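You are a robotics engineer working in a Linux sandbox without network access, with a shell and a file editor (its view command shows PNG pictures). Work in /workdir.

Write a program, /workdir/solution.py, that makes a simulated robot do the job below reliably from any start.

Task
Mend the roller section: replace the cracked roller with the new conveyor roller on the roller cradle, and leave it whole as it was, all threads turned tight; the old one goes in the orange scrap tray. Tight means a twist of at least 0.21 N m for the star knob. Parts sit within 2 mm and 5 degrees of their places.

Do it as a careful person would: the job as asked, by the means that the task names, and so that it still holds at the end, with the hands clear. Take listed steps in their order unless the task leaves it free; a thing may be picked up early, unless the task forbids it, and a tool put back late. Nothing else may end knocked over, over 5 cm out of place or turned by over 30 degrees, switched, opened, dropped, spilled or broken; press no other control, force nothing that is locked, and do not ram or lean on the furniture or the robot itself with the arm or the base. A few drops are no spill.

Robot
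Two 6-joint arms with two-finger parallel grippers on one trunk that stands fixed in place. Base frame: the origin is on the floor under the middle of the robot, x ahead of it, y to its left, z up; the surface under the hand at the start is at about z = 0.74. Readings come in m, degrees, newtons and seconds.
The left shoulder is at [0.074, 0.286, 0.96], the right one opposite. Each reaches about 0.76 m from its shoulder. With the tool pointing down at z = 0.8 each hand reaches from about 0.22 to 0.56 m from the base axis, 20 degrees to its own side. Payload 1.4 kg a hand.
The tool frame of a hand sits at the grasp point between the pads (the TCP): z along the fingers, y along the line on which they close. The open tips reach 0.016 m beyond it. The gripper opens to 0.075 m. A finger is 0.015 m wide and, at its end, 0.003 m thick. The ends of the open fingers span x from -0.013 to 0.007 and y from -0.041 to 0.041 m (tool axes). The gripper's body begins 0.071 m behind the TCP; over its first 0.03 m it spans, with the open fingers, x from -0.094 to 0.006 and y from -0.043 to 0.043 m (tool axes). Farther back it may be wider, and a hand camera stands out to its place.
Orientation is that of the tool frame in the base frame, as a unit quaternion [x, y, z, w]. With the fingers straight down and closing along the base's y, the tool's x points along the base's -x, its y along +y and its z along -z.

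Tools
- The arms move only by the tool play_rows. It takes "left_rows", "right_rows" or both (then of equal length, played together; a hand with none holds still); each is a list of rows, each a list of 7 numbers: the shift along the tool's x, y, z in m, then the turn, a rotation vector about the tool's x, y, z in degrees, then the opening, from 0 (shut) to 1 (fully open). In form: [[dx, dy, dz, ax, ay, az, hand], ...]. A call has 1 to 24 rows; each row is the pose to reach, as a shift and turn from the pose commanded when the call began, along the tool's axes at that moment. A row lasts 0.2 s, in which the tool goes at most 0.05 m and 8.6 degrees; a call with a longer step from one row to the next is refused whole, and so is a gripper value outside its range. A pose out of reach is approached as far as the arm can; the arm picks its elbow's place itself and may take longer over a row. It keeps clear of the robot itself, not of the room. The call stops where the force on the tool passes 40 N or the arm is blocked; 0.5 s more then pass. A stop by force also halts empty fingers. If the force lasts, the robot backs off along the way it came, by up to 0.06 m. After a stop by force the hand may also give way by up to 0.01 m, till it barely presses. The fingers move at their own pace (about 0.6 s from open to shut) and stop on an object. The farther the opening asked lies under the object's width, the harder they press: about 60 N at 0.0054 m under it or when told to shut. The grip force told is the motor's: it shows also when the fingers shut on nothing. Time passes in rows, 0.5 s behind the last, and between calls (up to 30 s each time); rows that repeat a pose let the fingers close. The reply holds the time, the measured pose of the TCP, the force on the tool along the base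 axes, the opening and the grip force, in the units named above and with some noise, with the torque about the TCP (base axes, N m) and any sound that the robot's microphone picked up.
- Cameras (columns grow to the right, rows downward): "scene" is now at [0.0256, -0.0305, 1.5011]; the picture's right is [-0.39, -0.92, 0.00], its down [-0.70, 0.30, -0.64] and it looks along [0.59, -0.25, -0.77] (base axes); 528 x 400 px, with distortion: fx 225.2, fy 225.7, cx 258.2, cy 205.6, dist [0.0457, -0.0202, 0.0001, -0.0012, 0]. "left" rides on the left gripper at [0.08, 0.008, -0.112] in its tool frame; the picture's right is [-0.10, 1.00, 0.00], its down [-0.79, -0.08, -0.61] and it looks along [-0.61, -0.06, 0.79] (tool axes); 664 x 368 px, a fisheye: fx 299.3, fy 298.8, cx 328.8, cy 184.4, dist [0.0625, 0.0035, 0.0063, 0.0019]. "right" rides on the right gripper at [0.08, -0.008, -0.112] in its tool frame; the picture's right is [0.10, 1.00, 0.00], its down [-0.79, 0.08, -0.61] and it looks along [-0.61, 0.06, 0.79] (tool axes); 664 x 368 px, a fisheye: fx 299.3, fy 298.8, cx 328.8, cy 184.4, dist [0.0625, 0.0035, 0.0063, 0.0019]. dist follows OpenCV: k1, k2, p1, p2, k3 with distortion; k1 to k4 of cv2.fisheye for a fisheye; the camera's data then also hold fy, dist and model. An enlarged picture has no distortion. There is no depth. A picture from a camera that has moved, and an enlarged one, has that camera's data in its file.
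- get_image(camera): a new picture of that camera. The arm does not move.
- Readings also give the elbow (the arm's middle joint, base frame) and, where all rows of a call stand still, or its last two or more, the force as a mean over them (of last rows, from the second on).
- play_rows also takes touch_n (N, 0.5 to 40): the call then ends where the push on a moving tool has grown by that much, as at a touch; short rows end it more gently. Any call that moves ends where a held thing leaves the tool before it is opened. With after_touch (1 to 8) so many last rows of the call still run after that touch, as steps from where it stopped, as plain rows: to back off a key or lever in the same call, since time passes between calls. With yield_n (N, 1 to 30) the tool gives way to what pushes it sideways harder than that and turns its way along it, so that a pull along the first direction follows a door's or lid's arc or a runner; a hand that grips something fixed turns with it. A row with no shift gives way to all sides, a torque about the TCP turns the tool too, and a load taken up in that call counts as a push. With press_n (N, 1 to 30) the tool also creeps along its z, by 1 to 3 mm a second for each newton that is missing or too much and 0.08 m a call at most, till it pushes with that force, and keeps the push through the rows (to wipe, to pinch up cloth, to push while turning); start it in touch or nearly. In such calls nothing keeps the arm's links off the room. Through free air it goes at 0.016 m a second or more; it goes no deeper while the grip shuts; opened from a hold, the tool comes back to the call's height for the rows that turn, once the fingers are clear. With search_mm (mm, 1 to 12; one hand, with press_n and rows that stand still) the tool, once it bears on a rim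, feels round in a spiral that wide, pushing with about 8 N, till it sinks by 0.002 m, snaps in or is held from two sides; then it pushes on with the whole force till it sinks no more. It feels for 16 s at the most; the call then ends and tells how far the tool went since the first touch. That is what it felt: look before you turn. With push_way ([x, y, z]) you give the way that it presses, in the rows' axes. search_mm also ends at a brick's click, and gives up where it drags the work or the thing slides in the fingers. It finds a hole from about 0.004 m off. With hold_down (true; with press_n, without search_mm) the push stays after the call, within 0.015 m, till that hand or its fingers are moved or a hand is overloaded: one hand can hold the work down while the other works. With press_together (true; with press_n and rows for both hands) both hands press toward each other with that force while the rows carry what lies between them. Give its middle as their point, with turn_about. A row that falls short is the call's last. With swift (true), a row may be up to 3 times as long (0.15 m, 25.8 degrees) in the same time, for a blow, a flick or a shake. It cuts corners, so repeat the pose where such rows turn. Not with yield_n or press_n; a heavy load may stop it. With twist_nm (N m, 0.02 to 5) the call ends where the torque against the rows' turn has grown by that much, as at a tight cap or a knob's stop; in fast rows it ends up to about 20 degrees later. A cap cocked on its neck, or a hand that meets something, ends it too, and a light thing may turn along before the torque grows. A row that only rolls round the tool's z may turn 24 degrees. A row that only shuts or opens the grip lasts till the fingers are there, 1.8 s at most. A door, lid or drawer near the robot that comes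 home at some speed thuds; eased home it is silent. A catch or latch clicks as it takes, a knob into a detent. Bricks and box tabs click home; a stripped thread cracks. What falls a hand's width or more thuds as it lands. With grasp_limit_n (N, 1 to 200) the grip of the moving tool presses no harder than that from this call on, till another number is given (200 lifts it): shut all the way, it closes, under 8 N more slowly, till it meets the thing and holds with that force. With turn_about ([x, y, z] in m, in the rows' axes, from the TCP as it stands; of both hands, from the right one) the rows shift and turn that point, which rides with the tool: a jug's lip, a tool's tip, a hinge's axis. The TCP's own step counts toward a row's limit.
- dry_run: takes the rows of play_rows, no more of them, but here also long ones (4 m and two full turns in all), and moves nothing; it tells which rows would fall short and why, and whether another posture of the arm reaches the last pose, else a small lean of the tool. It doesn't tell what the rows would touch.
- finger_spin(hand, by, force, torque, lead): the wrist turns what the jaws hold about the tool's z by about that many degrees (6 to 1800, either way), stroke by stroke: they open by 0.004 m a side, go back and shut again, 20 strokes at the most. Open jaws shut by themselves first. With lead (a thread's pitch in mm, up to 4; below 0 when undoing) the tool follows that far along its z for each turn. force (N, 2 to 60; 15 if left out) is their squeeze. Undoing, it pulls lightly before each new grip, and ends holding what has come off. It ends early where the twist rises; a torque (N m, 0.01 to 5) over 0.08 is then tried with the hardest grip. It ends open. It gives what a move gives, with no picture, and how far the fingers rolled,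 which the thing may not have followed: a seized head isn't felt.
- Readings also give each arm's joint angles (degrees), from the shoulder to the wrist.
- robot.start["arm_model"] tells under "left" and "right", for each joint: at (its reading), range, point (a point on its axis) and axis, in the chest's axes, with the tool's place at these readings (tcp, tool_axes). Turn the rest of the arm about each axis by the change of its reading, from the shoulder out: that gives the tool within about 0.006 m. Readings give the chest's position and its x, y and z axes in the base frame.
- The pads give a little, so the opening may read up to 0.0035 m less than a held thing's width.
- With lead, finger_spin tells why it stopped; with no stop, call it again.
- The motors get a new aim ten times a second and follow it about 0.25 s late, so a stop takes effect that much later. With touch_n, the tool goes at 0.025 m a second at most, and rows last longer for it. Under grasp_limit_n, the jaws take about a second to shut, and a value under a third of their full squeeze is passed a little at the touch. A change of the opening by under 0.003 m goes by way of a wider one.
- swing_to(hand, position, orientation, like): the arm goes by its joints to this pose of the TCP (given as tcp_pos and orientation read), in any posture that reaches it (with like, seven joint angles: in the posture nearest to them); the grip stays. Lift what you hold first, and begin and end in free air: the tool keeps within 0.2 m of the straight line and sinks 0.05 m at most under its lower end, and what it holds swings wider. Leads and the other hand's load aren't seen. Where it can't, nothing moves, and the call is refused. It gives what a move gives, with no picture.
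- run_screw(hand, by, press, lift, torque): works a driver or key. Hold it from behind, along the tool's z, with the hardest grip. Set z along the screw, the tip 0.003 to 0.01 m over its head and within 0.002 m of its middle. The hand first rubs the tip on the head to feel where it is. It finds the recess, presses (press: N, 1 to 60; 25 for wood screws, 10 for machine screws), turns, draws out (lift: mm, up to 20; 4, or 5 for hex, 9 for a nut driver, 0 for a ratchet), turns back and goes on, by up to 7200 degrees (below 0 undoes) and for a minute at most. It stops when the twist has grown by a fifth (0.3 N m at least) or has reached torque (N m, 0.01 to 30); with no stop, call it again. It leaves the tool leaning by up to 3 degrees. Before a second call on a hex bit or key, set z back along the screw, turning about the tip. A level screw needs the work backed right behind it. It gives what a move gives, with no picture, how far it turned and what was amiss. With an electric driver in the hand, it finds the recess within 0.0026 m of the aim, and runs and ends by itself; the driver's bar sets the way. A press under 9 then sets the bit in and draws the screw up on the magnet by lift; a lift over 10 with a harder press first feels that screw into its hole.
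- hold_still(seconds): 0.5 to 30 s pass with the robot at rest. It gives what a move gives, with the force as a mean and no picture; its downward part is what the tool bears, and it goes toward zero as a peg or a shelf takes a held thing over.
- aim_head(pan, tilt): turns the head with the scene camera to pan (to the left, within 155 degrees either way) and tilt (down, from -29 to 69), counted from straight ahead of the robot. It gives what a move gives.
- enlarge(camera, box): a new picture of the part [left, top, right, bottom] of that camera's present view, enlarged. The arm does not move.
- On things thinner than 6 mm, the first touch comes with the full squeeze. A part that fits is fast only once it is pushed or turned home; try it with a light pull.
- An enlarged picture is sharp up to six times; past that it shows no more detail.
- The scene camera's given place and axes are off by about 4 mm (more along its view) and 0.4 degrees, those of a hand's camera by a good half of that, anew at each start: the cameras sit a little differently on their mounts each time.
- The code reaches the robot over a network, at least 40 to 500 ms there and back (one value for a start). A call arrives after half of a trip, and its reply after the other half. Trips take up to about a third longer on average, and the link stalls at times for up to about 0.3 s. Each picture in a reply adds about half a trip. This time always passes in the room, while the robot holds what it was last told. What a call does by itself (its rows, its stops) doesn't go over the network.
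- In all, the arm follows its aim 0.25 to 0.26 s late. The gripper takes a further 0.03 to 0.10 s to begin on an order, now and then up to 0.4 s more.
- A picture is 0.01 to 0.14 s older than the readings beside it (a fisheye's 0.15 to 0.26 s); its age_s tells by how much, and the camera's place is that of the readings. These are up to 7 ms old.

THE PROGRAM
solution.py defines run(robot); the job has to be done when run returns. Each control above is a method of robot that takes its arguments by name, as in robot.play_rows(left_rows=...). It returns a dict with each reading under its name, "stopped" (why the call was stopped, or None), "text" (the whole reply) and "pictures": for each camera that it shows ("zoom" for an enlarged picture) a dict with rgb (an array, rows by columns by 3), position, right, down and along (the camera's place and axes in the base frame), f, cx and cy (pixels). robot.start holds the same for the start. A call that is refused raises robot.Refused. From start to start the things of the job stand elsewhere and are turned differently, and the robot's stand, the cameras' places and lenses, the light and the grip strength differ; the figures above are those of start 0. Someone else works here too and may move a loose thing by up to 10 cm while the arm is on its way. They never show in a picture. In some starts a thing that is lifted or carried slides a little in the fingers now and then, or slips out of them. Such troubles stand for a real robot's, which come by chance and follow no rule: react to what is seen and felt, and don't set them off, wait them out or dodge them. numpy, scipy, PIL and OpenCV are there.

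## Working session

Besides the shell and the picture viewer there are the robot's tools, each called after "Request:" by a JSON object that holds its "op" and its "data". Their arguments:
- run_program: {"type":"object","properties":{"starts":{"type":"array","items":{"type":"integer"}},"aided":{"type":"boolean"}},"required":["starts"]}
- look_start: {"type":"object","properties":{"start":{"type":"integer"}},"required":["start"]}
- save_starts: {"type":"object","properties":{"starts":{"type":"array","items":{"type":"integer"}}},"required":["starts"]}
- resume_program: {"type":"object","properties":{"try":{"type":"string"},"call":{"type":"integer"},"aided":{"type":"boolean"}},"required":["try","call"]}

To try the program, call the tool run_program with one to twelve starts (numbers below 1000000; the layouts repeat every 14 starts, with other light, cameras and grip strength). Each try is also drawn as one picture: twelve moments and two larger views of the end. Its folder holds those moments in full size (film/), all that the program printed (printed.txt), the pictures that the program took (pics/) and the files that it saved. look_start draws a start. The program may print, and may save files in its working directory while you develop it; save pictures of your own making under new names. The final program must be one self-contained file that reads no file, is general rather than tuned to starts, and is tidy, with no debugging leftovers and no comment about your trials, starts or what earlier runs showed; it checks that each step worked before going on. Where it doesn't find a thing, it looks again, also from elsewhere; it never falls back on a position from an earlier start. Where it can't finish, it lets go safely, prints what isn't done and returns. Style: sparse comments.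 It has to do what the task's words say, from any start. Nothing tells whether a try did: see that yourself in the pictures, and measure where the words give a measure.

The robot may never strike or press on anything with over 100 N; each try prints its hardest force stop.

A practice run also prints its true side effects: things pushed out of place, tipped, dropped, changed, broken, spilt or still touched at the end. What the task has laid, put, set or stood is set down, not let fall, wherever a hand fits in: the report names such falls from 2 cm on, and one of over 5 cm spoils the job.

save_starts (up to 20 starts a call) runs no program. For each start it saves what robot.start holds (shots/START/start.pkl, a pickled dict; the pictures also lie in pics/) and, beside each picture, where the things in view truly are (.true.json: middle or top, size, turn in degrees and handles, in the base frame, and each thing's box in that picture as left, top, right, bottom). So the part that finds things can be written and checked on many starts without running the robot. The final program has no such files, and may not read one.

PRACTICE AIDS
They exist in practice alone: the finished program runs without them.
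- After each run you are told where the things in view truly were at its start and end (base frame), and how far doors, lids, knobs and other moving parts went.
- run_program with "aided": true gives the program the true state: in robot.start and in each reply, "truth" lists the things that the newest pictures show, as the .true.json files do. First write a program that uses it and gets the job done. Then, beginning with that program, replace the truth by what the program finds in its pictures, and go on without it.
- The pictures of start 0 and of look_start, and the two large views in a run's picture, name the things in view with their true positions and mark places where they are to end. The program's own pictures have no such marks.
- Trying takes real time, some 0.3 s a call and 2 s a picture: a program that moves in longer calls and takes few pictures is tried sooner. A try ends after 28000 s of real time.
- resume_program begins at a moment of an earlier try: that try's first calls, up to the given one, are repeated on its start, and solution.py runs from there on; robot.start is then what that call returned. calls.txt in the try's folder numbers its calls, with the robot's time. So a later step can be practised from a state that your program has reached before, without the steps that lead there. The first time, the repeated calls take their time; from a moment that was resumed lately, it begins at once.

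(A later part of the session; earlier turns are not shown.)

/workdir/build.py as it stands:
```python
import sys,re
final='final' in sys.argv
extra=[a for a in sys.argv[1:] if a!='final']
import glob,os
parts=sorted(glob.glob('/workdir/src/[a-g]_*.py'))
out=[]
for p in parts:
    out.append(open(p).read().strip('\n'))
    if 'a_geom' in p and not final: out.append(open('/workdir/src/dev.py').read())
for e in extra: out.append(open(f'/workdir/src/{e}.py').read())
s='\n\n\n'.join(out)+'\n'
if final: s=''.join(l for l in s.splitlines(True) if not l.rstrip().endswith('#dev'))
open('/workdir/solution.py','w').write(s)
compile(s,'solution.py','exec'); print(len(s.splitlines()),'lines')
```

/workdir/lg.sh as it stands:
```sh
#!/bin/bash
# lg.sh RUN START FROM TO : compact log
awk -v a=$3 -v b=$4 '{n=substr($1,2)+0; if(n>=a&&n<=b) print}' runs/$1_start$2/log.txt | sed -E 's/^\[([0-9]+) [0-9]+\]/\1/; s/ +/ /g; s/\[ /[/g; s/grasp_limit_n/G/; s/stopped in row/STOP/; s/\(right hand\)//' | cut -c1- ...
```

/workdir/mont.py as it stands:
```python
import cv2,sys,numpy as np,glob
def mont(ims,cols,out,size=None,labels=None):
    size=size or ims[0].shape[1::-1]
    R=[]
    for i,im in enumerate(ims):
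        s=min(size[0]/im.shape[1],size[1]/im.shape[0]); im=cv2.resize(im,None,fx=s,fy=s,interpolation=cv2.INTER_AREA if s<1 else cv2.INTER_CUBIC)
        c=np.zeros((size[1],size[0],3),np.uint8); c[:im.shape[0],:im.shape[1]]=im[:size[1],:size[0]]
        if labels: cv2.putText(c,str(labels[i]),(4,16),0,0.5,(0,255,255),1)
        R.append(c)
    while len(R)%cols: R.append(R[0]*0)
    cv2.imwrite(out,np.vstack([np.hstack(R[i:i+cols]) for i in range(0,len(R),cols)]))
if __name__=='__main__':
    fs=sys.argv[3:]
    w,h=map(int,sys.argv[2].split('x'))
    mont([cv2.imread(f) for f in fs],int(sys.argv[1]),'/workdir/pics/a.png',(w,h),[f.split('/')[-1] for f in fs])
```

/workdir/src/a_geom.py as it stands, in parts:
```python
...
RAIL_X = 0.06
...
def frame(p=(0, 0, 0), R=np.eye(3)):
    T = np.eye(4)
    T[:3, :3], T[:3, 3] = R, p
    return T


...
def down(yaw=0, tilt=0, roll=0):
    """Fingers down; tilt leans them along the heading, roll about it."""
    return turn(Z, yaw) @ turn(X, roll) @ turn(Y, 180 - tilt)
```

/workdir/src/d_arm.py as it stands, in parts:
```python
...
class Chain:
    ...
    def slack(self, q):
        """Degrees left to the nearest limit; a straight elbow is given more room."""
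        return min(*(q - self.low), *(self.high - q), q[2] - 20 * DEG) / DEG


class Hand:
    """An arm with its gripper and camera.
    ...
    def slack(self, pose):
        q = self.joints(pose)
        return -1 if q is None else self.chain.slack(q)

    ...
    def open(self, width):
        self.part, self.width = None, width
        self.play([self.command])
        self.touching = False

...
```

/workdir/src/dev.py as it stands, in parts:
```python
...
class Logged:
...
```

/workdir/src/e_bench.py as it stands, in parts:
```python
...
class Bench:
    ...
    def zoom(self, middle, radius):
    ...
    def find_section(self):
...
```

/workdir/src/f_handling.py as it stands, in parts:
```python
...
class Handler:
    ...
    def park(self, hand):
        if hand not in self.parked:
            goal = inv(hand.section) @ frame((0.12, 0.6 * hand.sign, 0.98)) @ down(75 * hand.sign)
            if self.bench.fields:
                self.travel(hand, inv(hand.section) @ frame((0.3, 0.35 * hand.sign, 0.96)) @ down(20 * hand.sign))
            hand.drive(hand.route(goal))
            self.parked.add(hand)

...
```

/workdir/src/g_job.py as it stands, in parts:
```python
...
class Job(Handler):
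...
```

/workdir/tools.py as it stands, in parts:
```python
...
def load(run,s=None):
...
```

View /workdir/runs/015_start5/film.png

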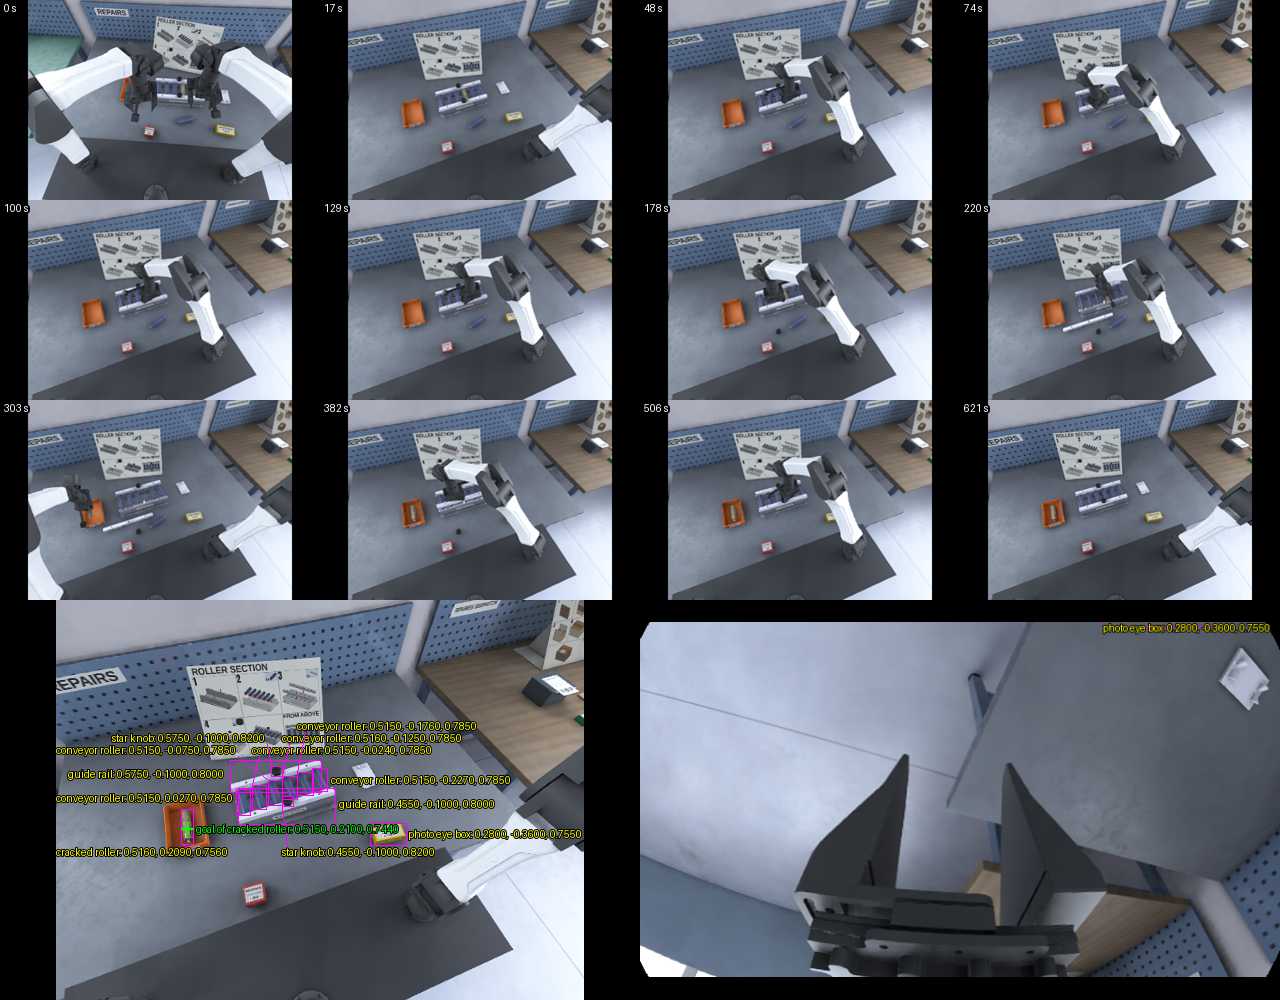

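```bash
cd /workdir; ./lg.sh 015 5 186 206 170; echo; ./lg.sh 015 0 197 214 170; echo; ./lg.sh 015 1 213 230 170
```

```text
186 fit#44 inspect new roller 0.78/42
186 slid [1.3 -0.1 -1.1 0.1 0.6 0.3]
186 travel right [-18.2 -25.3 75.6] y0.3 p13.7 r0.1 merit mm -14.47
187 r [-21.5 -26.0 75.9] y0.5 p13.6 r-0.4 lag [-3.6 0.2 0.2 -0.3 0.1 0.1] F [-0.5 1.4 -0.2] Mz 0.01 w 24.0/29 
188 r [-18.1 -25.1 44.6] y0.3 p13.7 r-0.1 lag [0.1 0.2 -1.1 -0.1 -0.0 -0.0] F [-0.6 -0.1 -0.9] Mz 0.02 w 24.0/29 
189 fit#45 inspect new roller 0.85/47
189 slid [0.5 -0.3 -1.0 -0.0 0.3 -0.0]
189 fit#46 sight 0.77/377
189 news [-2.1 1.1 0.2 -0.2 -0.6 -0.1] chi2 25
190 r [-18.9 -25.2 44.6] y0.3 p13.7 r0.1 lag [-1.5 -0.0 -0.3 0.0 0.3 0.0] F [-1.3 0.0 -1.1] Mz 0.02 w 24.0/29 
191 r [-14.9 -24.3 14.4] y0.3 p13.9 r0.2 lag [0.7 0.8 0.4 0.1 0.1 0.0] F [0.5 0.1 -0.3] Mz -0.01 w 24.0/28 
192 r [-14.0 -24.9 12.9] y0.3 p14.1 r-0.0 lag [-0.4 0.1 -1.1 -0.1 -0.1 0.0] F [0.4 1.0 -0.3] Mz -0.02 w 24.0/29 
193 r [-14.9 -25.1 13.3] y0.2 p13.8 r-0.1 lag [-1.4 0.0 -0.7 -0.2 0.3 -0.1] F [0.3 0.0 -1.3] Mz 0.00 w 24.0/29 
194 r [-13.5 -25.3 13.5] y0.2 p14.0 r-0.0 lag [0.1 -0.2 -0.5 -0.1 0.0 -0.1] F [-0.8 0.0 -0.5] Mz 0.00 w 24.0/29 
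195 r [-13.5 -25.1 13.5] y0.3 p14.0 r-0.0 lag [0.0 -0.0 -0.5 -0.1 0.0 0.0] F [-0.7 0.2 -0.8] Mz -0.02 w 24.0/29 
196 fit#47 inspect new roller 0.78/43
196 slid [-0.1 0.0 -0.1 0.0 -0.1 0.0]
196 fit#48 sight 0.63/281
196 news [0.1 0.0 -0.0 0.0 -0.2 0.0] chi2 2
197 r [-13.0 -25.7 14.8] y0.0 p14.1 r0.3 lag [0.5 -0.6 0.9 0.2 -0.2 -0.2] F [2.5 1.5 -0.5] Mz 0.00 w 24.0/29 
198 r [-13.6 -25.1 14.4] y0.2 p13.8 r0.1 lag [-0.0 0.0 0.5 0.1 0.1 -0.1] F [-1.3 -0.9 -0.3] Mz -0.01 w 24.0/29 
199 r [-1.5 -25.6 12.7] y0.3 p12.8 r-0.2 lag [-3.9 -0.4 2.1 -0.3 1.1 0.0] F [-1.4 -0.8 0.1] Mz 0.01 w 24.0/29 
199 in [-0.5 -26.0 7.4] y-0.1 p-13.1 r-0.3
200 r [-1.9 -23.8 0.1] y0.1 p25.5 r0.5 lag [0.3 1.4 2.9 0.5 0.3 0.1] F [-1.8 -0.2 0.9] Mz -0.02 w 24.0/29 
200 down [0.3 -24.1 -4.9] y0.1 p-0.4 r0.5
201 r [0.0 -23.6 0.6] y-0.0 p26.0 r0.7 lag [2.2 1.6 3.4 0.6 -0.2 0.0] F [0.4 0.2 0.5] Mz 0.01 w 40.1/0 
202 r [-1.8 -25.0 43.4] y0.1 p25.5 r0.5 lag [0.4 0.4 -3.6 0.5 0.3 0.1] F [0.2 0.3 0.0] Mz 0.03 w 40.1/0 
203 fit#49 sight 0.62/364
203 news [-1.6 -0.6 -0.8 -0.1 -0.2 -0.1] chi2 9
204 r [-2.9 -25.7 42.8] y0.2 p25.5 r0.3 lag [0.4 0.2 -2.8 0.3 0.2 0.1] F [-0.2 0.4 -0.4] Mz 0.03 w 48.0/0 
204 grip plan right guide rail 0.00 [0, 0, 0, 0] gap 19.22 slack 29.06
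204 travel right [-132.6 117.7 81.4] y90.2 p-0.1 r0.0 merit mm -0.00
205 r [-129.1 117.2 83.8] y89.8 p0.3 r-0.5 lag [2.4 -0.6 1.9 0.1 -0.5 -0.4] F [-0.7 0.2 -0.2] Mz -0.01 w 48.0/0 
206 fit#50 sight 0.92/212
206 news [0.0 -0.3 0.0 -0.5 -0.7 -0.6] chi2 6
206 fit#51 find guide rail 1.00/129
206 see guide rail [-132.2 116.4 -36.5] y90.0 p-0.7 r0.0
206 grip plan right guide rail 0.00 [0, 0, 0, 0] gap 19.92 slack 27.98
206 travel right [-132.2 117.1 24.5] y90.0 p-0.7 r0.0 merit mm -0.00

197 r [-14.8 -24.4 13.3] y-0.0 p14.8 r0.2 lag [-0.6 0.5 -0.5 0.1 0.0 -0.1] F [1.3 -0.2 -0.7] Mz 0.04 w 24.1/27 
198 r [-15.4 -24.9 13.6] y0.4 p14.7 r0.0 lag [-1.2 0.0 -0.2 -0.1 0.2 0.2] F [-0.9 -0.6 -0.8] Mz 0.00 w 24.1/26 
199 fit#47 inspect new roller 0.71/39
199 slid [0.1 -0.2 -0.1 0.1 0.1 0.2]
199 fit#48 sight 0.62/283
199 news [-0.2 -0.1 -0.9 0.1 0.0 -0.1] chi2 1
200 r [-13.7 -24.4 14.2] y0.3 p14.9 r0.1 lag [0.3 0.4 0.5 -0.0 -0.0 -0.1] F [-0.1 0.2 -0.4] Mz 0.00 w 24.1/26 
201 r [-13.7 -24.6 14.2] y0.3 p14.9 r0.1 lag [0.3 0.2 0.5 -0.0 -0.0 -0.1] F [0.6 0.1 0.4] Mz -0.03 w 24.1/26 
202 r [-13.6 -24.6 13.9] y0.3 p15.1 r0.1 lag [0.4 0.1 0.2 -0.0 -0.2 -0.0] F [-0.3 0.2 -1.3] Mz 0.01 w 24.1/26 
203 r [-13.8 -24.8 15.1] y0.3 p14.6 r0.1 lag [0.2 -0.1 1.3 -0.0 0.3 -0.0] F [-0.2 -0.7 -0.4] Mz 0.04 w 24.1/27 
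204 fit#49 inspect new roller 0.70/39
204 slid [-0.7 0.1 1.4 0.1 -0.6 0.2]
204 fit#50 sight 0.60/274
204 news [-0.4 0.7 0.2 -0.0 -0.0 0.0] chi2 2
205 r [-14.5 -24.3 16.0] y0.7 p14.4 r0.1 lag [0.4 0.6 1.2 -0.1 -0.1 0.2] F [-0.8 -0.4 0.1] Mz -0.04 w 24.1/26 
206 r [-14.7 -24.6 15.5] y0.6 p14.4 r0.3 lag [0.3 0.3 0.6 0.1 -0.1 0.1] F [0.5 0.3 -1.1] Mz -0.01 w 24.1/26 
207 r [-14.8 -24.7 15.0] y0.6 p14.4 r0.3 lag [0.2 0.2 0.2 0.1 -0.1 0.1] F [-0.1 -0.3 0.6] Mz -0.01 w 24.1/27 
208 fit#51 inspect new roller 0.64/35
208 slid [-0.1 -0.0 0.2 0.1 -0.2 0.1]
208 fit#52 sight 0.59/269
208 news [-0.1 0.9 -0.1 -0.0 -0.0 0.1] chi2 4
209 r [-9.2 -25.4 13.3] y0.7 p12.3 r-0.0 lag [-9.9 -0.4 0.8 -0.3 1.8 0.0] F [-3.2 -1.5 0.2] Mz -0.01 w 24.1/26 
209 in [-6.7 -25.9 6.8] y-0.0 p-13.8 r-0.3
210 r [-11.5 -24.5 8.0] y0.5 p24.3 r0.7 lag [-8.0 0.4 9.4 0.6 1.9 0.1] F [-4.6 0.0 8.0] Mz -0.16 w 24.2/26 
210 down [-7.8 -24.9 2.2] y0.1 p-1.9 r0.6
211 r [-1.8 -23.5 8.5] y0.3 p27.2 r0.9 lag [1.6 1.4 10.5 0.9 -1.1 0.1] F [-0.9 -0.8 0.7] Mz 0.01 w 39.7/0 
212 r [-3.3 -24.4 47.1] y0.6 p26.0 r0.3 lag [0.8 0.3 -1.0 0.2 0.1 0.0] F [0.4 0.6 0.0] Mz 0.00 w 39.7/0 
213 fit#53 sight 0.58/345
213 news [-0.8 -1.0 -0.9 0.2 0.3 -0.2] chi2 4
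214 r [-4.0 -25.4 46.6] y0.4 p25.8 r0.4 lag [0.9 0.1 -0.5 0.1 0.0 0.0] F [0.3 0.0 -0.3] Mz -0.05 w 48.1/0 
214 grip plan right guide rail 0.00 [0, 0, 0, 0] gap 17.63 slack 51.26
214 travel right [-145.3 -0.3 79.8] y89.7 p-0.8 r0.0 merit mm -0.00

213 r [-15.4 -24.0 8.4] y-0.6 p36.2 r0.5 lag [8.4 0.9 5.2 0.5 -2.1 -0.2] F [-0.5 -0.2 12.8] Mz 0.01 w 23.9/31 
214 fit#47 inspect new roller 0.85/47
214 slid [17.1 0.1 10.7 0.1 9.6 0.1]
214 fit#48 sight 0.57/230
214 news [1.1 -0.7 1.7 -0.4 -0.4 -0.4] chi2 6
215 r [-20.9 -24.3 13.6] y-0.8 p42.9 r0.7 lag [-1.8 0.9 -7.0 0.7 0.6 -0.3] F [2.1 0.6 5.7] Mz -0.02 w 23.9/30 
216 r [-23.5 -24.5 14.3] y0.1 p42.3 r0.1 lag [-5.1 0.8 -7.3 0.1 1.5 0.2] F [2.4 0.1 2.3] Mz 0.01 w 23.9/31 
217 r [-24.8 -26.5 14.8] y0.7 p41.9 r-0.2 lag [-6.4 -1.3 -6.9 -0.2 1.8 0.5] F [0.2 0.1 2.6] Mz 0.00 w 23.9/30 
218 r [-25.2 -26.1 15.3] y0.9 p42.2 r-0.5 lag [-6.8 -0.9 -6.3 -0.5 1.5 0.3] F [0.9 0.1 1.4] Mz -0.06 w 23.9/30 
219 fit#49 inspect new roller 0.96/52
219 slid [-2.0 -0.0 -2.7 -0.0 -0.5 -0.0]
219 fit#50 sight 0.65/237
219 news [-0.1 2.4 -1.7 0.0 0.0 -0.3] chi2 17
220 r [-25.1 -26.3 14.4] y1.1 p41.6 r-1.1 lag [-7.2 -1.1 -4.0 -1.1 1.6 -0.0] F [0.9 0.8 0.2] Mz 0.00 w 23.9/30 
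221 r [-22.3 -29.0 15.2] y0.6 p42.4 r-0.7 lag [-4.5 -3.7 -3.1 -0.7 0.9 -0.1] F [-0.2 0.2 -0.6] Mz -0.02 w 23.9/30 
222 r [-18.3 -26.1 17.1] y0.1 p43.0 r-0.1 lag [-0.6 -0.9 -1.1 -0.1 0.3 -0.1] F [-0.5 -1.1 -0.1] Mz -0.05 w 23.9/30 
223 r [-16.8 -25.1 18.7] y0.2 p43.4 r0.0 lag [0.8 -0.0 0.7 0.0 -0.1 0.2] F [-0.5 -0.2 -0.6] Mz 0.01 w 23.9/31 
224 fit#51 inspect new roller 0.96/52
224 slid [-1.2 -0.0 -1.0 0.0 -2.0 0.0]
224 fit#52 sight 0.66/249
224 news [-0.4 0.6 -0.2 -0.1 -0.0 -0.1] chi2 3
225 r [-13.8 -25.3 8.7] y0.5 p38.8 r-0.2 lag [-11.6 0.2 -5.4 -0.2 2.5 0.3] F [-3.5 0.0 2.9] Mz -0.08 w 23.9/30 
225 in [-9.1 -25.6 0.5] y0.2 p-14.6 r-0.2
226 r [-12.6 -24.1 6.1] y-1.8 p51.8 r1.2 lag [-6.1 1.3 6.8 1.2 1.5 -0.4] F [-10.2 -1.4 15.3] Mz -0.05 w 23.8/30 
226 down [-6.2 -24.3 -0.9] y-0.4 p-1.5 r1.2
227 r [-5.5 -23.2 2.6] y-0.7 p53.1 r0.7 lag [0.9 2.3 3.3 0.7 0.2 0.1] F [-1.0 -0.8 1.7] Mz 0.00 w 39.8/0 
228 r [-11.4 -27.4 40.5] y0.9 p51.7 r-0.4 lag [-4.7 -1.7 -9.6 -0.5 1.6 0.2] F [-0.3 -0.4 -0.3] Mz 0.01 w 39.7/0 
229 fit#53 sight 0.57/277
229 news [-0.4 0.6 -1.2 -0.2 -0.1 -0.0] chi2 5
230 r [-11.6 -27.6 39.3] y1.0 p52.0 r-0.8 lag [-3.7 -2.0 -7.7 -0.6 1.1 -0.2] F [0.4 -0.2 0.2] Mz 0.00 w 47.7/0 
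230 grip plan right guide rail 0.00 [0, 0, 0, 0] gap 18.96 slack 52.06
230 travel right [-145.0 0.6 83.3] y89.9 p-0.4 r0.0 merit mm -0.00
```

```bash
cd /workdir; for s in 0 2 7; do echo start $s; grep TW runs/017_start$s/log.txt | sed -E 's/^\[[0-9]+ [0-9]+\] TW //' | tr '\n' ';' | cut -c1-900; echo; done; for s in 0 1; do echo 016 start $s; grep TW runs/016_start$s/log.txt | sed -E 's/^\[[0-9]+ [0-9]+\] TW //' | tr '\n' ';' | cut -c1-1500; echo; done; cat src/x4.py | head -40; cat runs/017_start0/printed.txt
```

```text
start 0
0.5 0.06;0.5 0.06;1.2 0.07;1.4 0.10;1.6 0.13;1.9 0.20;2.0 0.23;2.2 0.27;3.3 0.39;3.4 0.46;released -116.00;regrip -116.00;-0.9 -0.10;-1.6 -0.12 -116.00;-2.2 -0.30;-2.5 -0.24 -115.00;-2.4 -0.23;-2.8 -0.29 -113.00;-2.6 -0.22;-2.9 -0.25 -111.00;again;1.5 0.13 -112.00;2.8 0.34;3.7 0.46;4.0 0.47 -123.00;4.9 0.61;4.6 0.46;3.8 0.42 -137.00;3.7 0.43;4.3 0.46;4.0 0.42 -149.00;3.2 0.37;3.5 0.43;4.6 0.59 -154.00;5.0 0.62;6.9 0.98;6.0 0.71 -165.00;5.3 0.72;5.3 0.77;6.2 0.92 -179.00;6.4 0.78;6.9 0.85;7.3 0.90 167.00;7.9 1.05;7.0 0.95;4.7 0.63 163.00;4.2 0.49;released 163.00;-1.0 -0.12;-2.0 -0.25 163.00;-2.7 -0.36;-3.5 -0.53 163.00;-4.0 -0.62;-4.6 -0.59 163.00;-5.3 -0.60;-5.6 -0.74 164.00;

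start 2
1.0 0.01;1.4 0.05;1.6 0.10;2.0 0.16;2.2 0.25;2.7 0.17;2.9 0.23;2.8 0.25;3.1 0.34;3.3 0.35;released -116.00;regrip -116.00;-0.6 -0.12;-1.3 -0.16 -115.00;-2.2 -0.15;-2.4 -0.25 -114.00;-2.7 -0.28;-2.5 -0.29 -113.00;-2.2 -0.24;-2.2 -0.21 -110.00;again;2.2 0.19 -111.00;3.1 0.28;3.8 0.41;4.0 0.36 -121.00;7.0 0.94;11.0 1.58;15.2 2.24 -122.00;19.4 2.81;17.6 2.64;5.0 0.54 -124.00;3.3 0.38;2.7 0.29;3.6 0.39 -125.00;4.7 0.50;5.2 0.63;5.9 0.69 -133.00;5.2 0.63;4.5 0.53;4.4 0.46 -134.00;3.4 0.39;4.3 0.45;5.2 0.74 -135.00;6.0 0.70;5.6 0.71;6.3 0.72 -140.00;4.8 0.54;released -141.00;-0.7 -0.03;-1.6 -0.19 -141.00;-2.3 -0.28;-2.9 -0.41 -140.00;-3.2 -0.49;-3.6 -0.42 -139.00;-3.6 -0.66;-4.2 -0.58 -138.00;

start 7
1.5 0.04;1.4 0.07;1.3 0.17;1.9 0.15;2.2 0.12;2.3 0.20;2.8 0.23;2.9 0.32;3.2 0.35;3.6 0.38;released -116.00;regrip -116.00;-0.8 -0.07;-1.6 -0.19 -116.00;-2.0 -0.28;-2.5 -0.24 -115.00;-2.4 -0.26;-2.6 -0.28 -113.00;-2.4 -0.24;-2.7 -0.25 -111.00;again;1.8 0.19 -112.00;3.1 0.32;3.7 0.43;3.8 0.40 -124.00;7.0 1.09;11.0 1.64;15.3 2.30 -125.00;19.4 2.88;5.9 0.61;4.1 0.44 -140.00;4.4 0.49;4.5 0.51;5.1 0.62 -152.00;5.8 0.65;6.4 0.86;6.6 0.79 -159.00;4.6 0.61;4.0 0.47;3.3 0.36 -158.00;4.7 0.60;6.0 0.96;6.6 0.78 -159.00;6.4 0.79;5.0 0.55;3.7 0.33 -159.00;4.6 0.46;released -159.00;-0.6 -0.06;-1.2 -0.15 -159.00;-2.1 -0.18;-2.6 -0.32 -159.00;-3.2 -0.46;-3.2 -0.47 -159.00;-3.8 -0.57;-4.1 -0.51 -158.00;

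016 start 0
0 -0.0 0.00 [-90.0];2 1.2 -0.07 ;4 3.5 -0.01 ;6 5.4 -0.07 [-85.0];8 7.6 -0.03 ;10 9.5 -0.01 ;12 11.5 -0.06 [-79.0];14 13.6 -0.04 ;16 15.5 -0.04 ;18 17.6 -0.05 [-72.0];20 19.8 -0.08 ;22 21.7 -0.02 ;24 23.5 -0.01 [-67.0];26 25.5 -0.04 ;28 27.5 0.01 ;30 29.7 -0.02 [-61.0];28 28.6 0.01 ;26 27.3 0.05 ;24 25.1 0.02 [-65.0];22 22.9 0.03 ;20 21.1 0.03 ;18 19.0 0.01 [-71.0];16 17.0 0.05 ;14 14.9 0.04 ;12 12.9 0.07 [-77.0];10 11.1 0.03 ;8 9.1 0.03 ;6 7.0 0.04 [-83.0];4 5.1 0.07 ;2 3.4 0.07 ;0 1.3 0.02 [-89.0];-2 -0.5 0.09 ;-4 -2.5 0.09 ;-6 -4.4 0.08 [-94.0];-8 -6.3 0.10 ;-10 -8.3 0.14 ;-12 -10.1 0.23 [-100.0];-14 -11.7 0.16 ;-16 -13.6 0.20 ;-18 -15.2 0.20 [-105.0];-20 -17.2 0.28 ;-22 -19.3 0.27 ;-24 -21.0 0.24 [-110.0];-26 -23.0 0.25 ;-28 -24.6 0.34 ;-30 -26.8 0.39 [-116.0];-32 -29.0 0.30 ;-34 -30.7 0.29 ;-36 -33.2 0.24 [-122.0];-38 -34.9 0.25 ;-40 -36.9 0.26 ;-42 -38.7 0.29 [-127.0];-44 -41.0 0.32 ;-46 -42.1 0.36 ;-48 -44.3 0.36 [-133.0];-50 -46.6 0.33 ;-52 -48.5 0.37 ;-54 -50.6 0.31 [-139.0];-56 -52.3 0.35 ;-58 -54.1 0.42 ;

016 start 1
0 0.0 0.00 [-90.0];2 0.8 -0.10 ;4 2.9 -0.04 ;6 5.1 -0.04 [-85.0];8 7.0 0.01 ;10 9.1 -0.05 ;12 11.2 -0.05 [-79.0];14 12.9 -0.03 ;16 15.4 -0.03 ;18 17.2 -0.06 [-73.0];20 19.2 -0.03 ;22 20.9 -0.02 ;24 23.1 -0.01 [-67.0];26 25.4 -0.05 ;28 27.1 -0.05 ;30 29.0 -0.05 [-61.0];28 28.3 0.03 ;26 26.3 0.01 ;24 24.3 0.03 [-66.0];22 22.6 0.08 ;20 20.6 0.05 ;18 18.3 -0.01 [-72.0];16 16.4 -0.01 ;14 14.3 0.04 ;12 12.6 0.06 [-77.0];10 10.4 0.04 ;8 8.4 0.08 ;6 6.5 0.02 [-83.0];4 4.5 0.07 ;2 2.7 0.04 ;0 0.8 0.04 [-89.0];-2 -0.9 0.09 ;-4 -2.8 0.10 ;-6 -4.8 0.10 [-95.0];-8 -6.6 0.12 ;-10 -8.3 0.13 ;-12 -10.5 0.16 [-100.0];-14 -12.1 0.15 ;-16 -14.0 0.19 ;-18 -16.0 0.23 [-106.0];-20 -17.6 0.22 ;-22 -19.7 0.26 ;-24 -21.1 0.39 [-110.0];-26 -23.0 0.33 ;-28 -25.0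 0.33 ;-30 -26.6 0.36 [-116.0];-32 -28.5 0.32 ;-34 -30.4 0.38 ;-36 -32.3 0.47 [-121.0];-38 -34.1 0.45 ;-40 -35.7 0.46 ;-42 -38.1 0.41 [-124.0];-44 -40.3 0.37 ;-46 -42.6 0.41 ;-48 -45.9 0.22 [-124.0];-50 -47.3 0.30 ;-52 -48.6 0.40 ;-54 -50.1 0.47 [-125.0];-56 -51.8 0.53 ;-58 -53.9 0.57 ;

def travel(h,H,step=.045,turn=8):
    T=h.aim(H); q0=h.chain.ik(h.cmd,h.q)[0]; q1=h.chain.ik(T,q0)[0]
    for n in range(1,200):
        P=[h.chain.fk(q0+(q1-q0)*i/n)[0] for i in range(n+1)]
        d=np.array([diff(a,b) for a,b in zip(P,P[1:])])
        if np.linalg.norm(d[:,:3],axis=1).max()<step and np.degrees(np.linalg.norm(d[:,3:],axis=1).max())<turn: break
    P=P[1:]+P[-1:]
    while P: h.play(h.rows(P[:24])); P=P[24:]
    h.say('travel',H)
def run(robot):
    robot=Logged(robot); I=np.eye(4)
    L=Hand(robot,'left',I); A=Hand(robot,'right',I)
    travel(L,frame([.12,.60,.98],ori(75))); travel(A,frame([.12,-.60,.98],ori(-75)))
    r=robot.aim_head(pan=-20,tilt=58); print(r['pictures'].keys())
    r=robot.get_image(camera='scene'); tr=r['truth']; v=View(r['pictures']['scene'])
    sec=[t['centre'] for t in tr if t['name']=='guide rail']; c=np.mean(sec,0)-[0,0,.01]; print(c)
    new=[t['centre'] for t in tr if t['name']=='conveyor roller' and t['centre'][2]<.77]; print(new)
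    for p,w in((c-[.05,0,0],.23),(c-[.05,.33,0],.25)):
        u=v.project(p); k=v.f[0]*w/np.linalg.norm(p-v.T[:3,3])
        robot.enlarge(camera='scene',box=[int(a) for a in (u[0]-k,u[1]-k*.757,u[0]+k,u[1]+k*.757)])
    A.S=frame(c); L.S=frame(c)
    for h,p,yaw in((A,[-.12,-.05,.12],0),(L,[-.19,.19,.10],-20)):
        travel(h,frame(p,ori(yaw)))
        robot.get_image(camera=h.name)
        for w in(.075,.03):
            h.grip(w,2); robot.enlarge(camera=h.name,box=[182,68,482,368])
        h.grip(.075,1)
        if h is A:
            travel(h,frame([-.06,0,.08],ori(60))); robot.get_image(camera=h.name); robot.enlarge(camera=h.name,box=[182,68,482,368])
            if new:
                p=np.array(new[0]); az=np.degrees(np.arctan2(p[1]+.286,p[0]-.074)); d=np.hypot(p[1]+.286,p[0]-.074)
                t=np.clip((d-.44)*270,0,42); R=ori(az,t)
                travel(h,frame(p-c-.12*R[:,2]+[0,0,.02],R)); robot.get_image(camera=h.name)
            travel(A,frame(np.array([.25,-.45,.98])-c,ori(-40)))
    travel(L,frame([-.03,.31,.10],ori(0,20))); robot.get_image(camera='left')
```

```bash
cd /workdir; ls pics | head -50; ls runs/015_start5/pics | head -20; cat tools.py
```

```text
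a.png
b.png
sc.png
000_left.json
000_left.png
000_right.json
000_right.png
000_scene.json
000_scene.png
006_scene.json
006_scene.png
007_zoom.json
007_zoom.png
008_zoom.json
008_zoom.png
009_zoom.json
009_zoom.png
014_zoom.json
014_zoom.png
016_zoom.json
016_zoom.png
017_right.json
017_right.png
import pickle, numpy as np, cv2, glob
from mont import mont
np.set_printoptions(precision=4,suppress=True,linewidth=200)
def load(run,s=None):
    p=glob.glob(f'/workdir/runs/{run}*/log.pkl' if s is None else f'/workdir/runs/{run}_start{s}/log.pkl')[0]
    out=[]
    with open(p,'rb') as f:
        while True:
            try: out.append(pickle.load(f))
            except EOFError: break
    return out
```

```bash
cd /workdir; cat vis.py; cat mont.py; python3 - <<'E'
import cv2,glob
for f in sorted(glob.glob('runs/015_start5/pics/*zoom.png')): print(f,cv2.imread(f).shape)
E
```

```text
from tools import *
import glob as _g
for f in ['a_geom','dev']+[f.split('/')[-1][:-3] for f in sorted(_g.glob('/workdir/src/[b-g]_*.py'))]: exec(compile(open(f'/workdir/src/{f}.py').read(),f,'exec'))
def draw(view,M,model,k=1.5,im=None):
    if im is None: im=cv2.resize((view.image*(.75+.25*view.mask[...,None])).clip(0,255).astype(np.uint8)[:,:,::-1],None,fx=k,fy=k,interpolation=cv2.INTER_CUBIC)
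    p,u,n,c=visible(view,M,model)
    if len(u):
      d,w=nearest_edges(view,u,n,c,1.5)
      for a,b,e in zip(u,d,w): cv2.circle(im,tuple(int(t) for t in np.rint((a+.5)*k-.5)),1,(0,255,0) if abs(b)<.8 and e>.3 else (0,0,255),-1)
    return im
STARTS=[0,2,3,4,5,6,7,8,9,10,12,13]
ALL={i:TAN if i==2 else BLUE for i in range(6)}
import cv2,sys,numpy as np,glob
def mont(ims,cols,out,size=None,labels=None):
    size=size or ims[0].shape[1::-1]
    R=[]
    for i,im in enumerate(ims):
        s=min(size[0]/im.shape[1],size[1]/im.shape[0]); im=cv2.resize(im,None,fx=s,fy=s,interpolation=cv2.INTER_AREA if s<1 else cv2.INTER_CUBIC)
        c=np.zeros((size[1],size[0],3),np.uint8); c[:im.shape[0],:im.shape[1]]=im[:size[1],:size[0]]
        if labels: cv2.putText(c,str(labels[i]),(4,16),0,0.5,(0,255,255),1)
        R.append(c)
    while len(R)%cols: R.append(R[0]*0)
    cv2.imwrite(out,np.vstack([np.hstack(R[i:i+cols]) for i in range(0,len(R),cols)]))
if __name__=='__main__':
    fs=sys.argv[3:]
    w,h=map(int,sys.argv[2].split('x'))
    mont([cv2.imread(f) for f in fs],int(sys.argv[1]),'/workdir/pics/a.png',(w,h),[f.split('/')[-1] for f in fs])
runs/015_start5/pics/007_zoom.png (399, 528, 3)
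runs/015_start5/pics/008_zoom.png (399, 528, 3)
runs/015_start5/pics/009_zoom.png (399, 528, 3)
runs/015_start5/pics/014_zoom.png (664, 664, 3)
runs/015_start5/pics/016_zoom.png (664, 664, 3)
runs/015_start5/pics/174_zoom.png (664, 664, 3)
runs/015_start5/pics/176_zoom.png (664, 664, 3)
```

```bash
cd /workdir; cat > src/x6.py <<'E'
def run(robot):
    robot = Logged(robot); J = Job(robot)
    for hand in (J.left, J.right): J.park(hand)
    J.bench.find_section()
    J.bench.zoom(np.array([.17,0,.08]),.13)
    J.bench.zoom(np.array([0,-.3,-.04]),.06)
E
python3 build.py x6
```

```text
1386 lines
```

Request:
{"op": "run_program", "data": {"starts": [5], "aided": true}}

```text
start 5: the program ran to its end; ended at 13 s after 7 calls; force stops 0; side effects: none; picture: runs/018_start5/film.png
truly, at the start (base frame, m): conveyor roller middle [0.515, 0.027, 0.785], turned -90.0 degrees; conveyor roller middle [0.515, -0.024, 0.785], turned -90.0 degrees; conveyor roller middle [0.515, -0.075, 0.785], turned -90.0 degrees; conveyor roller middle [0.328, -0.141, 0.752], turned 19.0 degrees; conveyor roller middle [0.515, -0.176, 0.785], turned -90.0 degrees; conveyor roller middle [0.515, -0.227, 0.785], turned -90.0 degrees; guide rail middle [0.455, -0.1, 0.8], turned -90.0 degrees; guide rail middle [0.575, -0.1, 0.8], turned -90.0 degrees; star knob middle [0.455, -0.1, 0.82], turned -90.0 degrees; star knob middle [0.575, -0.1, 0.82], turned -90.0 degrees; cracked roller middle [0.515, -0.125, 0.785], turned -90.0 degrees; orange scrap tray top [0.515, 0.21, 0.744], turned -90.0 degrees; bearing box middle [0.24, 0.06, 0.757], turned -95.0 degrees; photo eye box middle [0.28, -0.36, 0.755], turned -98.0 degrees; scrap tray middle [0.515, 0.21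, 0.757], turned -90.0 degrees; roller cradle middle [0.515, -0.4, 0.749], turned -90.0 degrees
truly, at the end (base frame, m): conveyor roller middle [0.515, 0.027, 0.785], turned -90.0 degrees; conveyor roller middle [0.515, -0.024, 0.785], turned -90.0 degrees; conveyor roller middle [0.515, -0.075, 0.785], turned -90.0 degrees; conveyor roller middle [0.328, -0.141, 0.752], turned 19.0 degrees; conveyor roller middle [0.515, -0.176, 0.785], turned -90.0 degrees; conveyor roller middle [0.515, -0.227, 0.785], turned -90.0 degrees; guide rail middle [0.455, -0.1, 0.8], turned -90.0 degrees; guide rail middle [0.575, -0.1, 0.8], turned -90.0 degrees; star knob middle [0.455, -0.1, 0.82], turned -90.0 degrees; star knob middle [0.575, -0.1, 0.82], turned -90.0 degrees; cracked roller middle [0.515, -0.125, 0.785], turned -90.0 degrees; orange scrap tray top [0.515, 0.21, 0.744], turned -90.0 degrees; photo eye box middle [0.28, -0.36, 0.755], turned -98.0 degrees
```

```bash
cd /workdir; ls runs/018_start5/pics; python3 mont.py 2 800x606 runs/018_start5/pics/006_zoom.png runs/018_start5/pics/007_zoom.png
```

```text
000_left.json
000_left.png
000_right.json
000_right.png
000_scene.json
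000_scene.png
006_scene.json
006_scene.png
007_zoom.json
007_zoom.png
008_zoom.json
008_zoom.png
009_zoom.json
009_zoom.png[ WARN:0@0.018] global loadsave.cpp:275 findDecoder imread_('runs/018_start5/pics/006_zoom.png'): can't open/read file: check file path/integrity
Traceback (most recent call last):
  File "/workdir/mont.py", line 15, in <module>
    mont([cv2.imread(f) for f in fs],int(sys.argv[1]),'/workdir/pics/a.png',(w,h),[f.split('/')[-1] for f in fs])
    ~~~~^^^^^^^^^^^^^^^^^^^^^^^^^^^^^^^^^^^^^^^^^^^^^^^^^^^^^^^^^^^^^^^^^^^^^^^^^^^^^^^^^^^^^^^^^^^^^^^^^^^^^^^^^
  File "/workdir/mont.py", line 6, in mont
    s=min(size[0]/im.shape[1],size[1]/im.shape[0]); im=cv2.resize(im,None,fx=s,fy=s,interpolation=cv2.INTER_AREA if s<1 else cv2.INTER_CUBIC)
                  ^^^^^^^^
AttributeError: 'NoneType' object has no attribute 'shape'
```

View /workdir/pics/a.png

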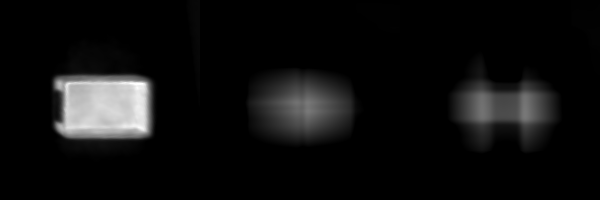

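```bash
cd /workdir; python3 mont.py 2 760x576 runs/018_start5/pics/008_zoom.png runs/018_start5/pics/009_zoom.png
```

```text
(no output)
```

View /workdir/pics/a.png

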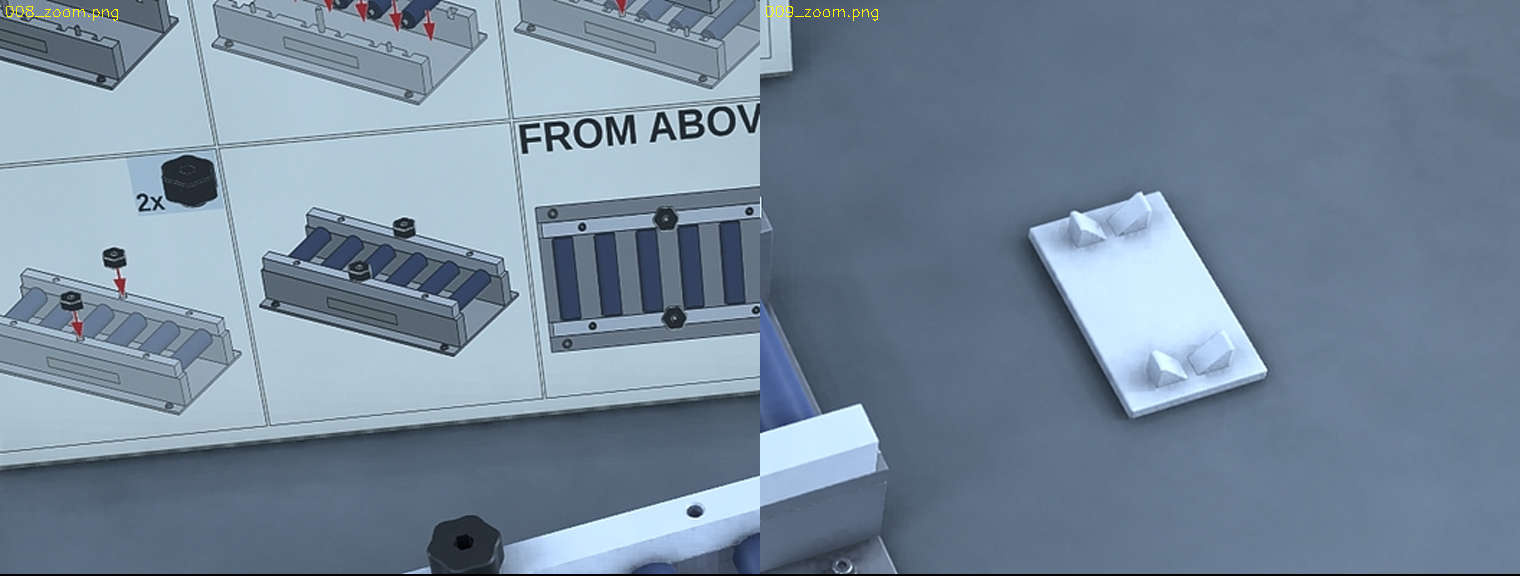

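```bash
cd /workdir; cat > t14.py <<'E'
from vis import *
class R: pass
for s in (0,1,5):
    st=pickle.load(open(f'shots/{s}/start.pkl','rb')) if glob.glob(f'shots/{s}/start.pkl') else None
    r=R(); r.start=st
    yc={0:-.2,1:-.15,5:-.1}[s]
    h=Hand(r,'right'); h.section=frame((.515,yc,.79))
    print('yc',yc,st['chest position'])
    for tilt in (0,10,15,20,25,30,35):
        print(tilt,[int(h.slack(frame((RAIL_X,0,.038))@down(y,tilt))) for y in range(-60,91,15)], 'hover',[int(h.slack(frame((RAIL_X,0,.038))@down(y,tilt)@frame(-Z*.04))) for y in range(-60,91,15)])
E
python3 t14.py
```

```text
yc -0.2 [0.0, 0.0001, 0.96]
0 [-1, -1, -1, -1, -1, -1, -1, -1, -1, -1, -1] hover [-1, -1, -1, -1, -1, -1, -1, -1, -1, -1, -1]
10 [-5, -1, -1, -1, -1, -1, -1, -1, -1, -1, -6] hover [-1, -1, -1, -1, -1, -1, -1, -1, -1, -1, -1]
15 [10, 16, 20, 23, 24, 24, 23, 21, 18, 13, 5] hover [-1, 10, 17, 21, 24, 24, 23, 19, 14, 2, -1]
20 [17, 26, 32, 36, 38, 39, 37, 34, 30, 22, 11] hover [8, 20, 28, 34, 37, 37, 35, 31, 24, 14, -1]
25 [21, 33, 42, 47, 49, 50, 48, 44, 37, 27, 13] hover [13, 27, 37, 44, 48, 48, 46, 41, 32, 20, -1]
30 [24, 39, 50, 55, 58, 59, 57, 53, 44, 32, 15] hover [17, 33, 45, 53, 58, 59, 56, 49, 39, 25, 3]
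35 [27, 44, 57, 63, 66, 67, 65, 60, 51, 36, 16] hover [20, 39, 53, 62, 68, 69, 65, 58, 46, 29, 5]
yc -0.15 [-0.0, -0.0002, 0.96]
0 [-1, -1, -1, -1, -1, -1, -1, -1, -1, -1, -1] hover [-1, -1, -1, -1, -1, -1, -1, -1, -1, -1, -1]
10 [-1, -1, -1, -1, -1, -1, -1, -1, -1, -1, -1] hover [-1, -1, -1, -1, -1, -1, -1, -1, -1, -1, -1]
15 [-1, -1, 1, 8, 11, 12, 12, 9, 3, -1, -1] hover [-1, -1, -1, 5, 11, 12, 11, 7, -6, -1, -1]
20 [-1, 12, 21, 27, 30, 31, 31, 28, 23, 14, -1] hover [-1, 4, 20, 28, 32, 34, 33, 29, 22, 9, -1]
25 [-1, 22, 32, 39, 43, 44, 43, 40, 34, 24, 6] hover [-1, 18, 31, 39, 44, 46, 45, 40, 33, 21, -1]
30 [7, 29, 41, 48, 53, 54, 53, 49, 43, 32, 13] hover [-1, 25, 39, 49, 55, 57, 55, 50, 41, 27, 1]
35 [12, 35, 48, 56, 61, 63, 62, 57, 50, 38, 18] hover [-6, 30, 46, 58, 65, 67, 65, 59, 49, 33, 9]
yc -0.1 [0.0001, 0.0001, 0.9599]
0 [-1, -1, -1, -1, -1, -1, -1, -1, -1, -1, -1] hover [-1, -1, -1, -1, -1, -1, -1, -1, -1, -1, -1]
10 [-1, -1, -1, -1, -1, -1, -1, -1, -1, -1, -1] hover [-1, -1, -1, -1, -1, -1, -1, -1, -1, -1, -1]
15 [-1, -1, -1, -1, -1, -1, -1, -1, -1, -1, -1] hover [-1, -1, -1, -1, -1, -1, -1, -1, -1, -1, -1]
20 [-1, -1, -1, 9, 16, 19, 18, 15, 7, -1, -1] hover [-1, -1, -1, 10, 19, 22, 22, 18, 8, -1, -1]
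25 [-1, -1, 16, 27, 32, 35, 35, 32, 25, 13, -1] hover [-1, -1, 16, 29, 36, 39, 39, 35, 27, 12, -1]
30 [-1, 6, 28, 38, 44, 47, 46, 43, 37, 25, -6] hover [-1, -6, 29, 41, 48, 52, 51, 47, 39, 26, -1]
35 [-1, 16, 36, 47, 53, 56, 56, 52, 45, 34, 10] hover [-1, 12, 38, 51, 58, 62, 62, 57, 49, 35, 2]
```

```bash
cd /workdir; ./lg.sh 015 1 196 213 190; python3 show.py 015 s1 43 44 45 46 47 49 c=3 w=520
```

```text
196 r [147.0 -224.8 -29.2] y-89.2 p26.3 r15.1 lag [0.3 -0.2 2.1 -0.1 -0.1 0.1] F [-0.6 0.5 2.1] Mz -0.02 w 39.1/0 
197 r [147.1 -225.0 -30.7] y-89.2 p26.3 r15.1 lag [1.4 -0.2 4.5 -0.0 -0.4 0.1] F [-1.0 0.1 2.5] Mz 0.00 w 23.6/30 G=30 
198 r [139.0 -224.7 -25.9] y-88.3 p26.1 r13.0 lag [-5.9 0.3 -16.3 0.1 1.7 -0.1] F [0.0 0.0 -1.3] Mz -0.03 w 23.6/30 
199 fit#42 inspect new roller 0.85/51
199 slid [-0.2 -0.3 -1.2 0.0 1.1 0.1]
199 travel right [-18.6 -25.1 80.3] y0.1 p14.2 r0.0 merit mm -18.12
200 r [-16.2 -25.1 75.1] y-0.4 p13.3 r-0.0 lag [2.5 -0.0 -5.3 -0.0 0.9 -0.5] F [1.4 0.7 0.0] Mz -0.05 w 23.6/31 
201 r [-22.2 -25.6 50.3] y0.1 p13.7 r-0.1 lag [-3.6 -0.5 -0.1 -0.1 0.4 -0.0] F [0.1 0.1 0.2] Mz 0.00 w 23.6/31 
202 r [-18.7 -25.9 50.5] y0.4 p14.4 r-0.0 lag [-0.1 -0.8 0.2 -0.0 -0.3 0.3] F [-0.3 -0.1 -1.5] Mz -0.02 w 23.6/30 
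203 fit#43 inspect new roller 0.79/46
203 slid [-0.4 -0.1 0.8 -0.1 -0.2 -0.1]
203 fit#44 sight 0.72/357
203 news [-1.0 0.2 0.5 0.1 -0.4 -0.1] chi2 9
204 r [-18.1 -25.5 18.3] y0.1 p13.8 r0.1 lag [-0.8 -0.5 -1.9 0.1 0.2 0.2] F [0.5 0.0 -0.7] Mz -0.03 w 23.6/31 
205 r [-15.8 -24.7 19.1] y-0.2 p14.0 r-0.1 lag [-0.6 0.3 -1.1 -0.1 0.0 -0.2] F [-1.5 -0.2 -1.2] Mz 0.02 w 23.6/31 
206 r [-15.8 -24.7 19.1] y-0.2 p14.0 r-0.1 lag [-0.6 0.3 -1.0 -0.1 0.0 -0.2] F [0.1 -0.9 0.3] Mz 0.02 w 23.6/30 
207 r [-15.2 -25.1 19.5] y0.3 p13.9 r0.0 lag [-0.1 -0.1 -0.6 0.0 0.1 0.4] F [0.4 0.3 -1.1] Mz -0.02 w 23.6/30 
208 r [-15.3 -25.2 19.7] y0.0 p13.9 r-0.2 lag [-0.1 -0.2 -0.4 -0.1 0.1 0.0] F [-0.4 0.4 -0.2] Mz -0.01 w 23.6/31 
209 fit#45 inspect new roller 0.73/32
209 slid [-12.5 -0.0 -9.4 0.0 20.1 0.0]
209 fit#46 sight 0.68/311
209 news [-0.1 0.3 0.5 0.0 -0.3 -0.2] chi2 4
210 r [-16.0 -23.2 18.0] y-0.7 p35.5 r0.6 lag [7.4 1.6 15.3 0.6 -1.5 -0.2] F [-0.4 -0.7 3.9] Mz 0.03 w 23.7/30 
211 r [-15.8 -23.0 13.7] y0.0 p36.4 r0.1 lag [7.9 1.9 10.5 0.1 -2.3 0.1] F [-2.3 -0.8 7.8] Mz 0.08 w 23.7/30 
212 r [-15.1 -23.8 9.6] y-0.3 p36.2 r0.3 lag [8.7 1.0 6.4 0.3 -2.1 -0.1] F [0.2 -1.5 7.6] Mz 0.05 w 23.9/30 
213 r [-15.4 -24.0 8.4] y-0.6 p36.2 r0.5 lag [8.4 0.9 5.2 0.5 -2.1 -0.2] F [-0.5 -0.2 12.8] Mz 0.01 w 23.9/31 
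```

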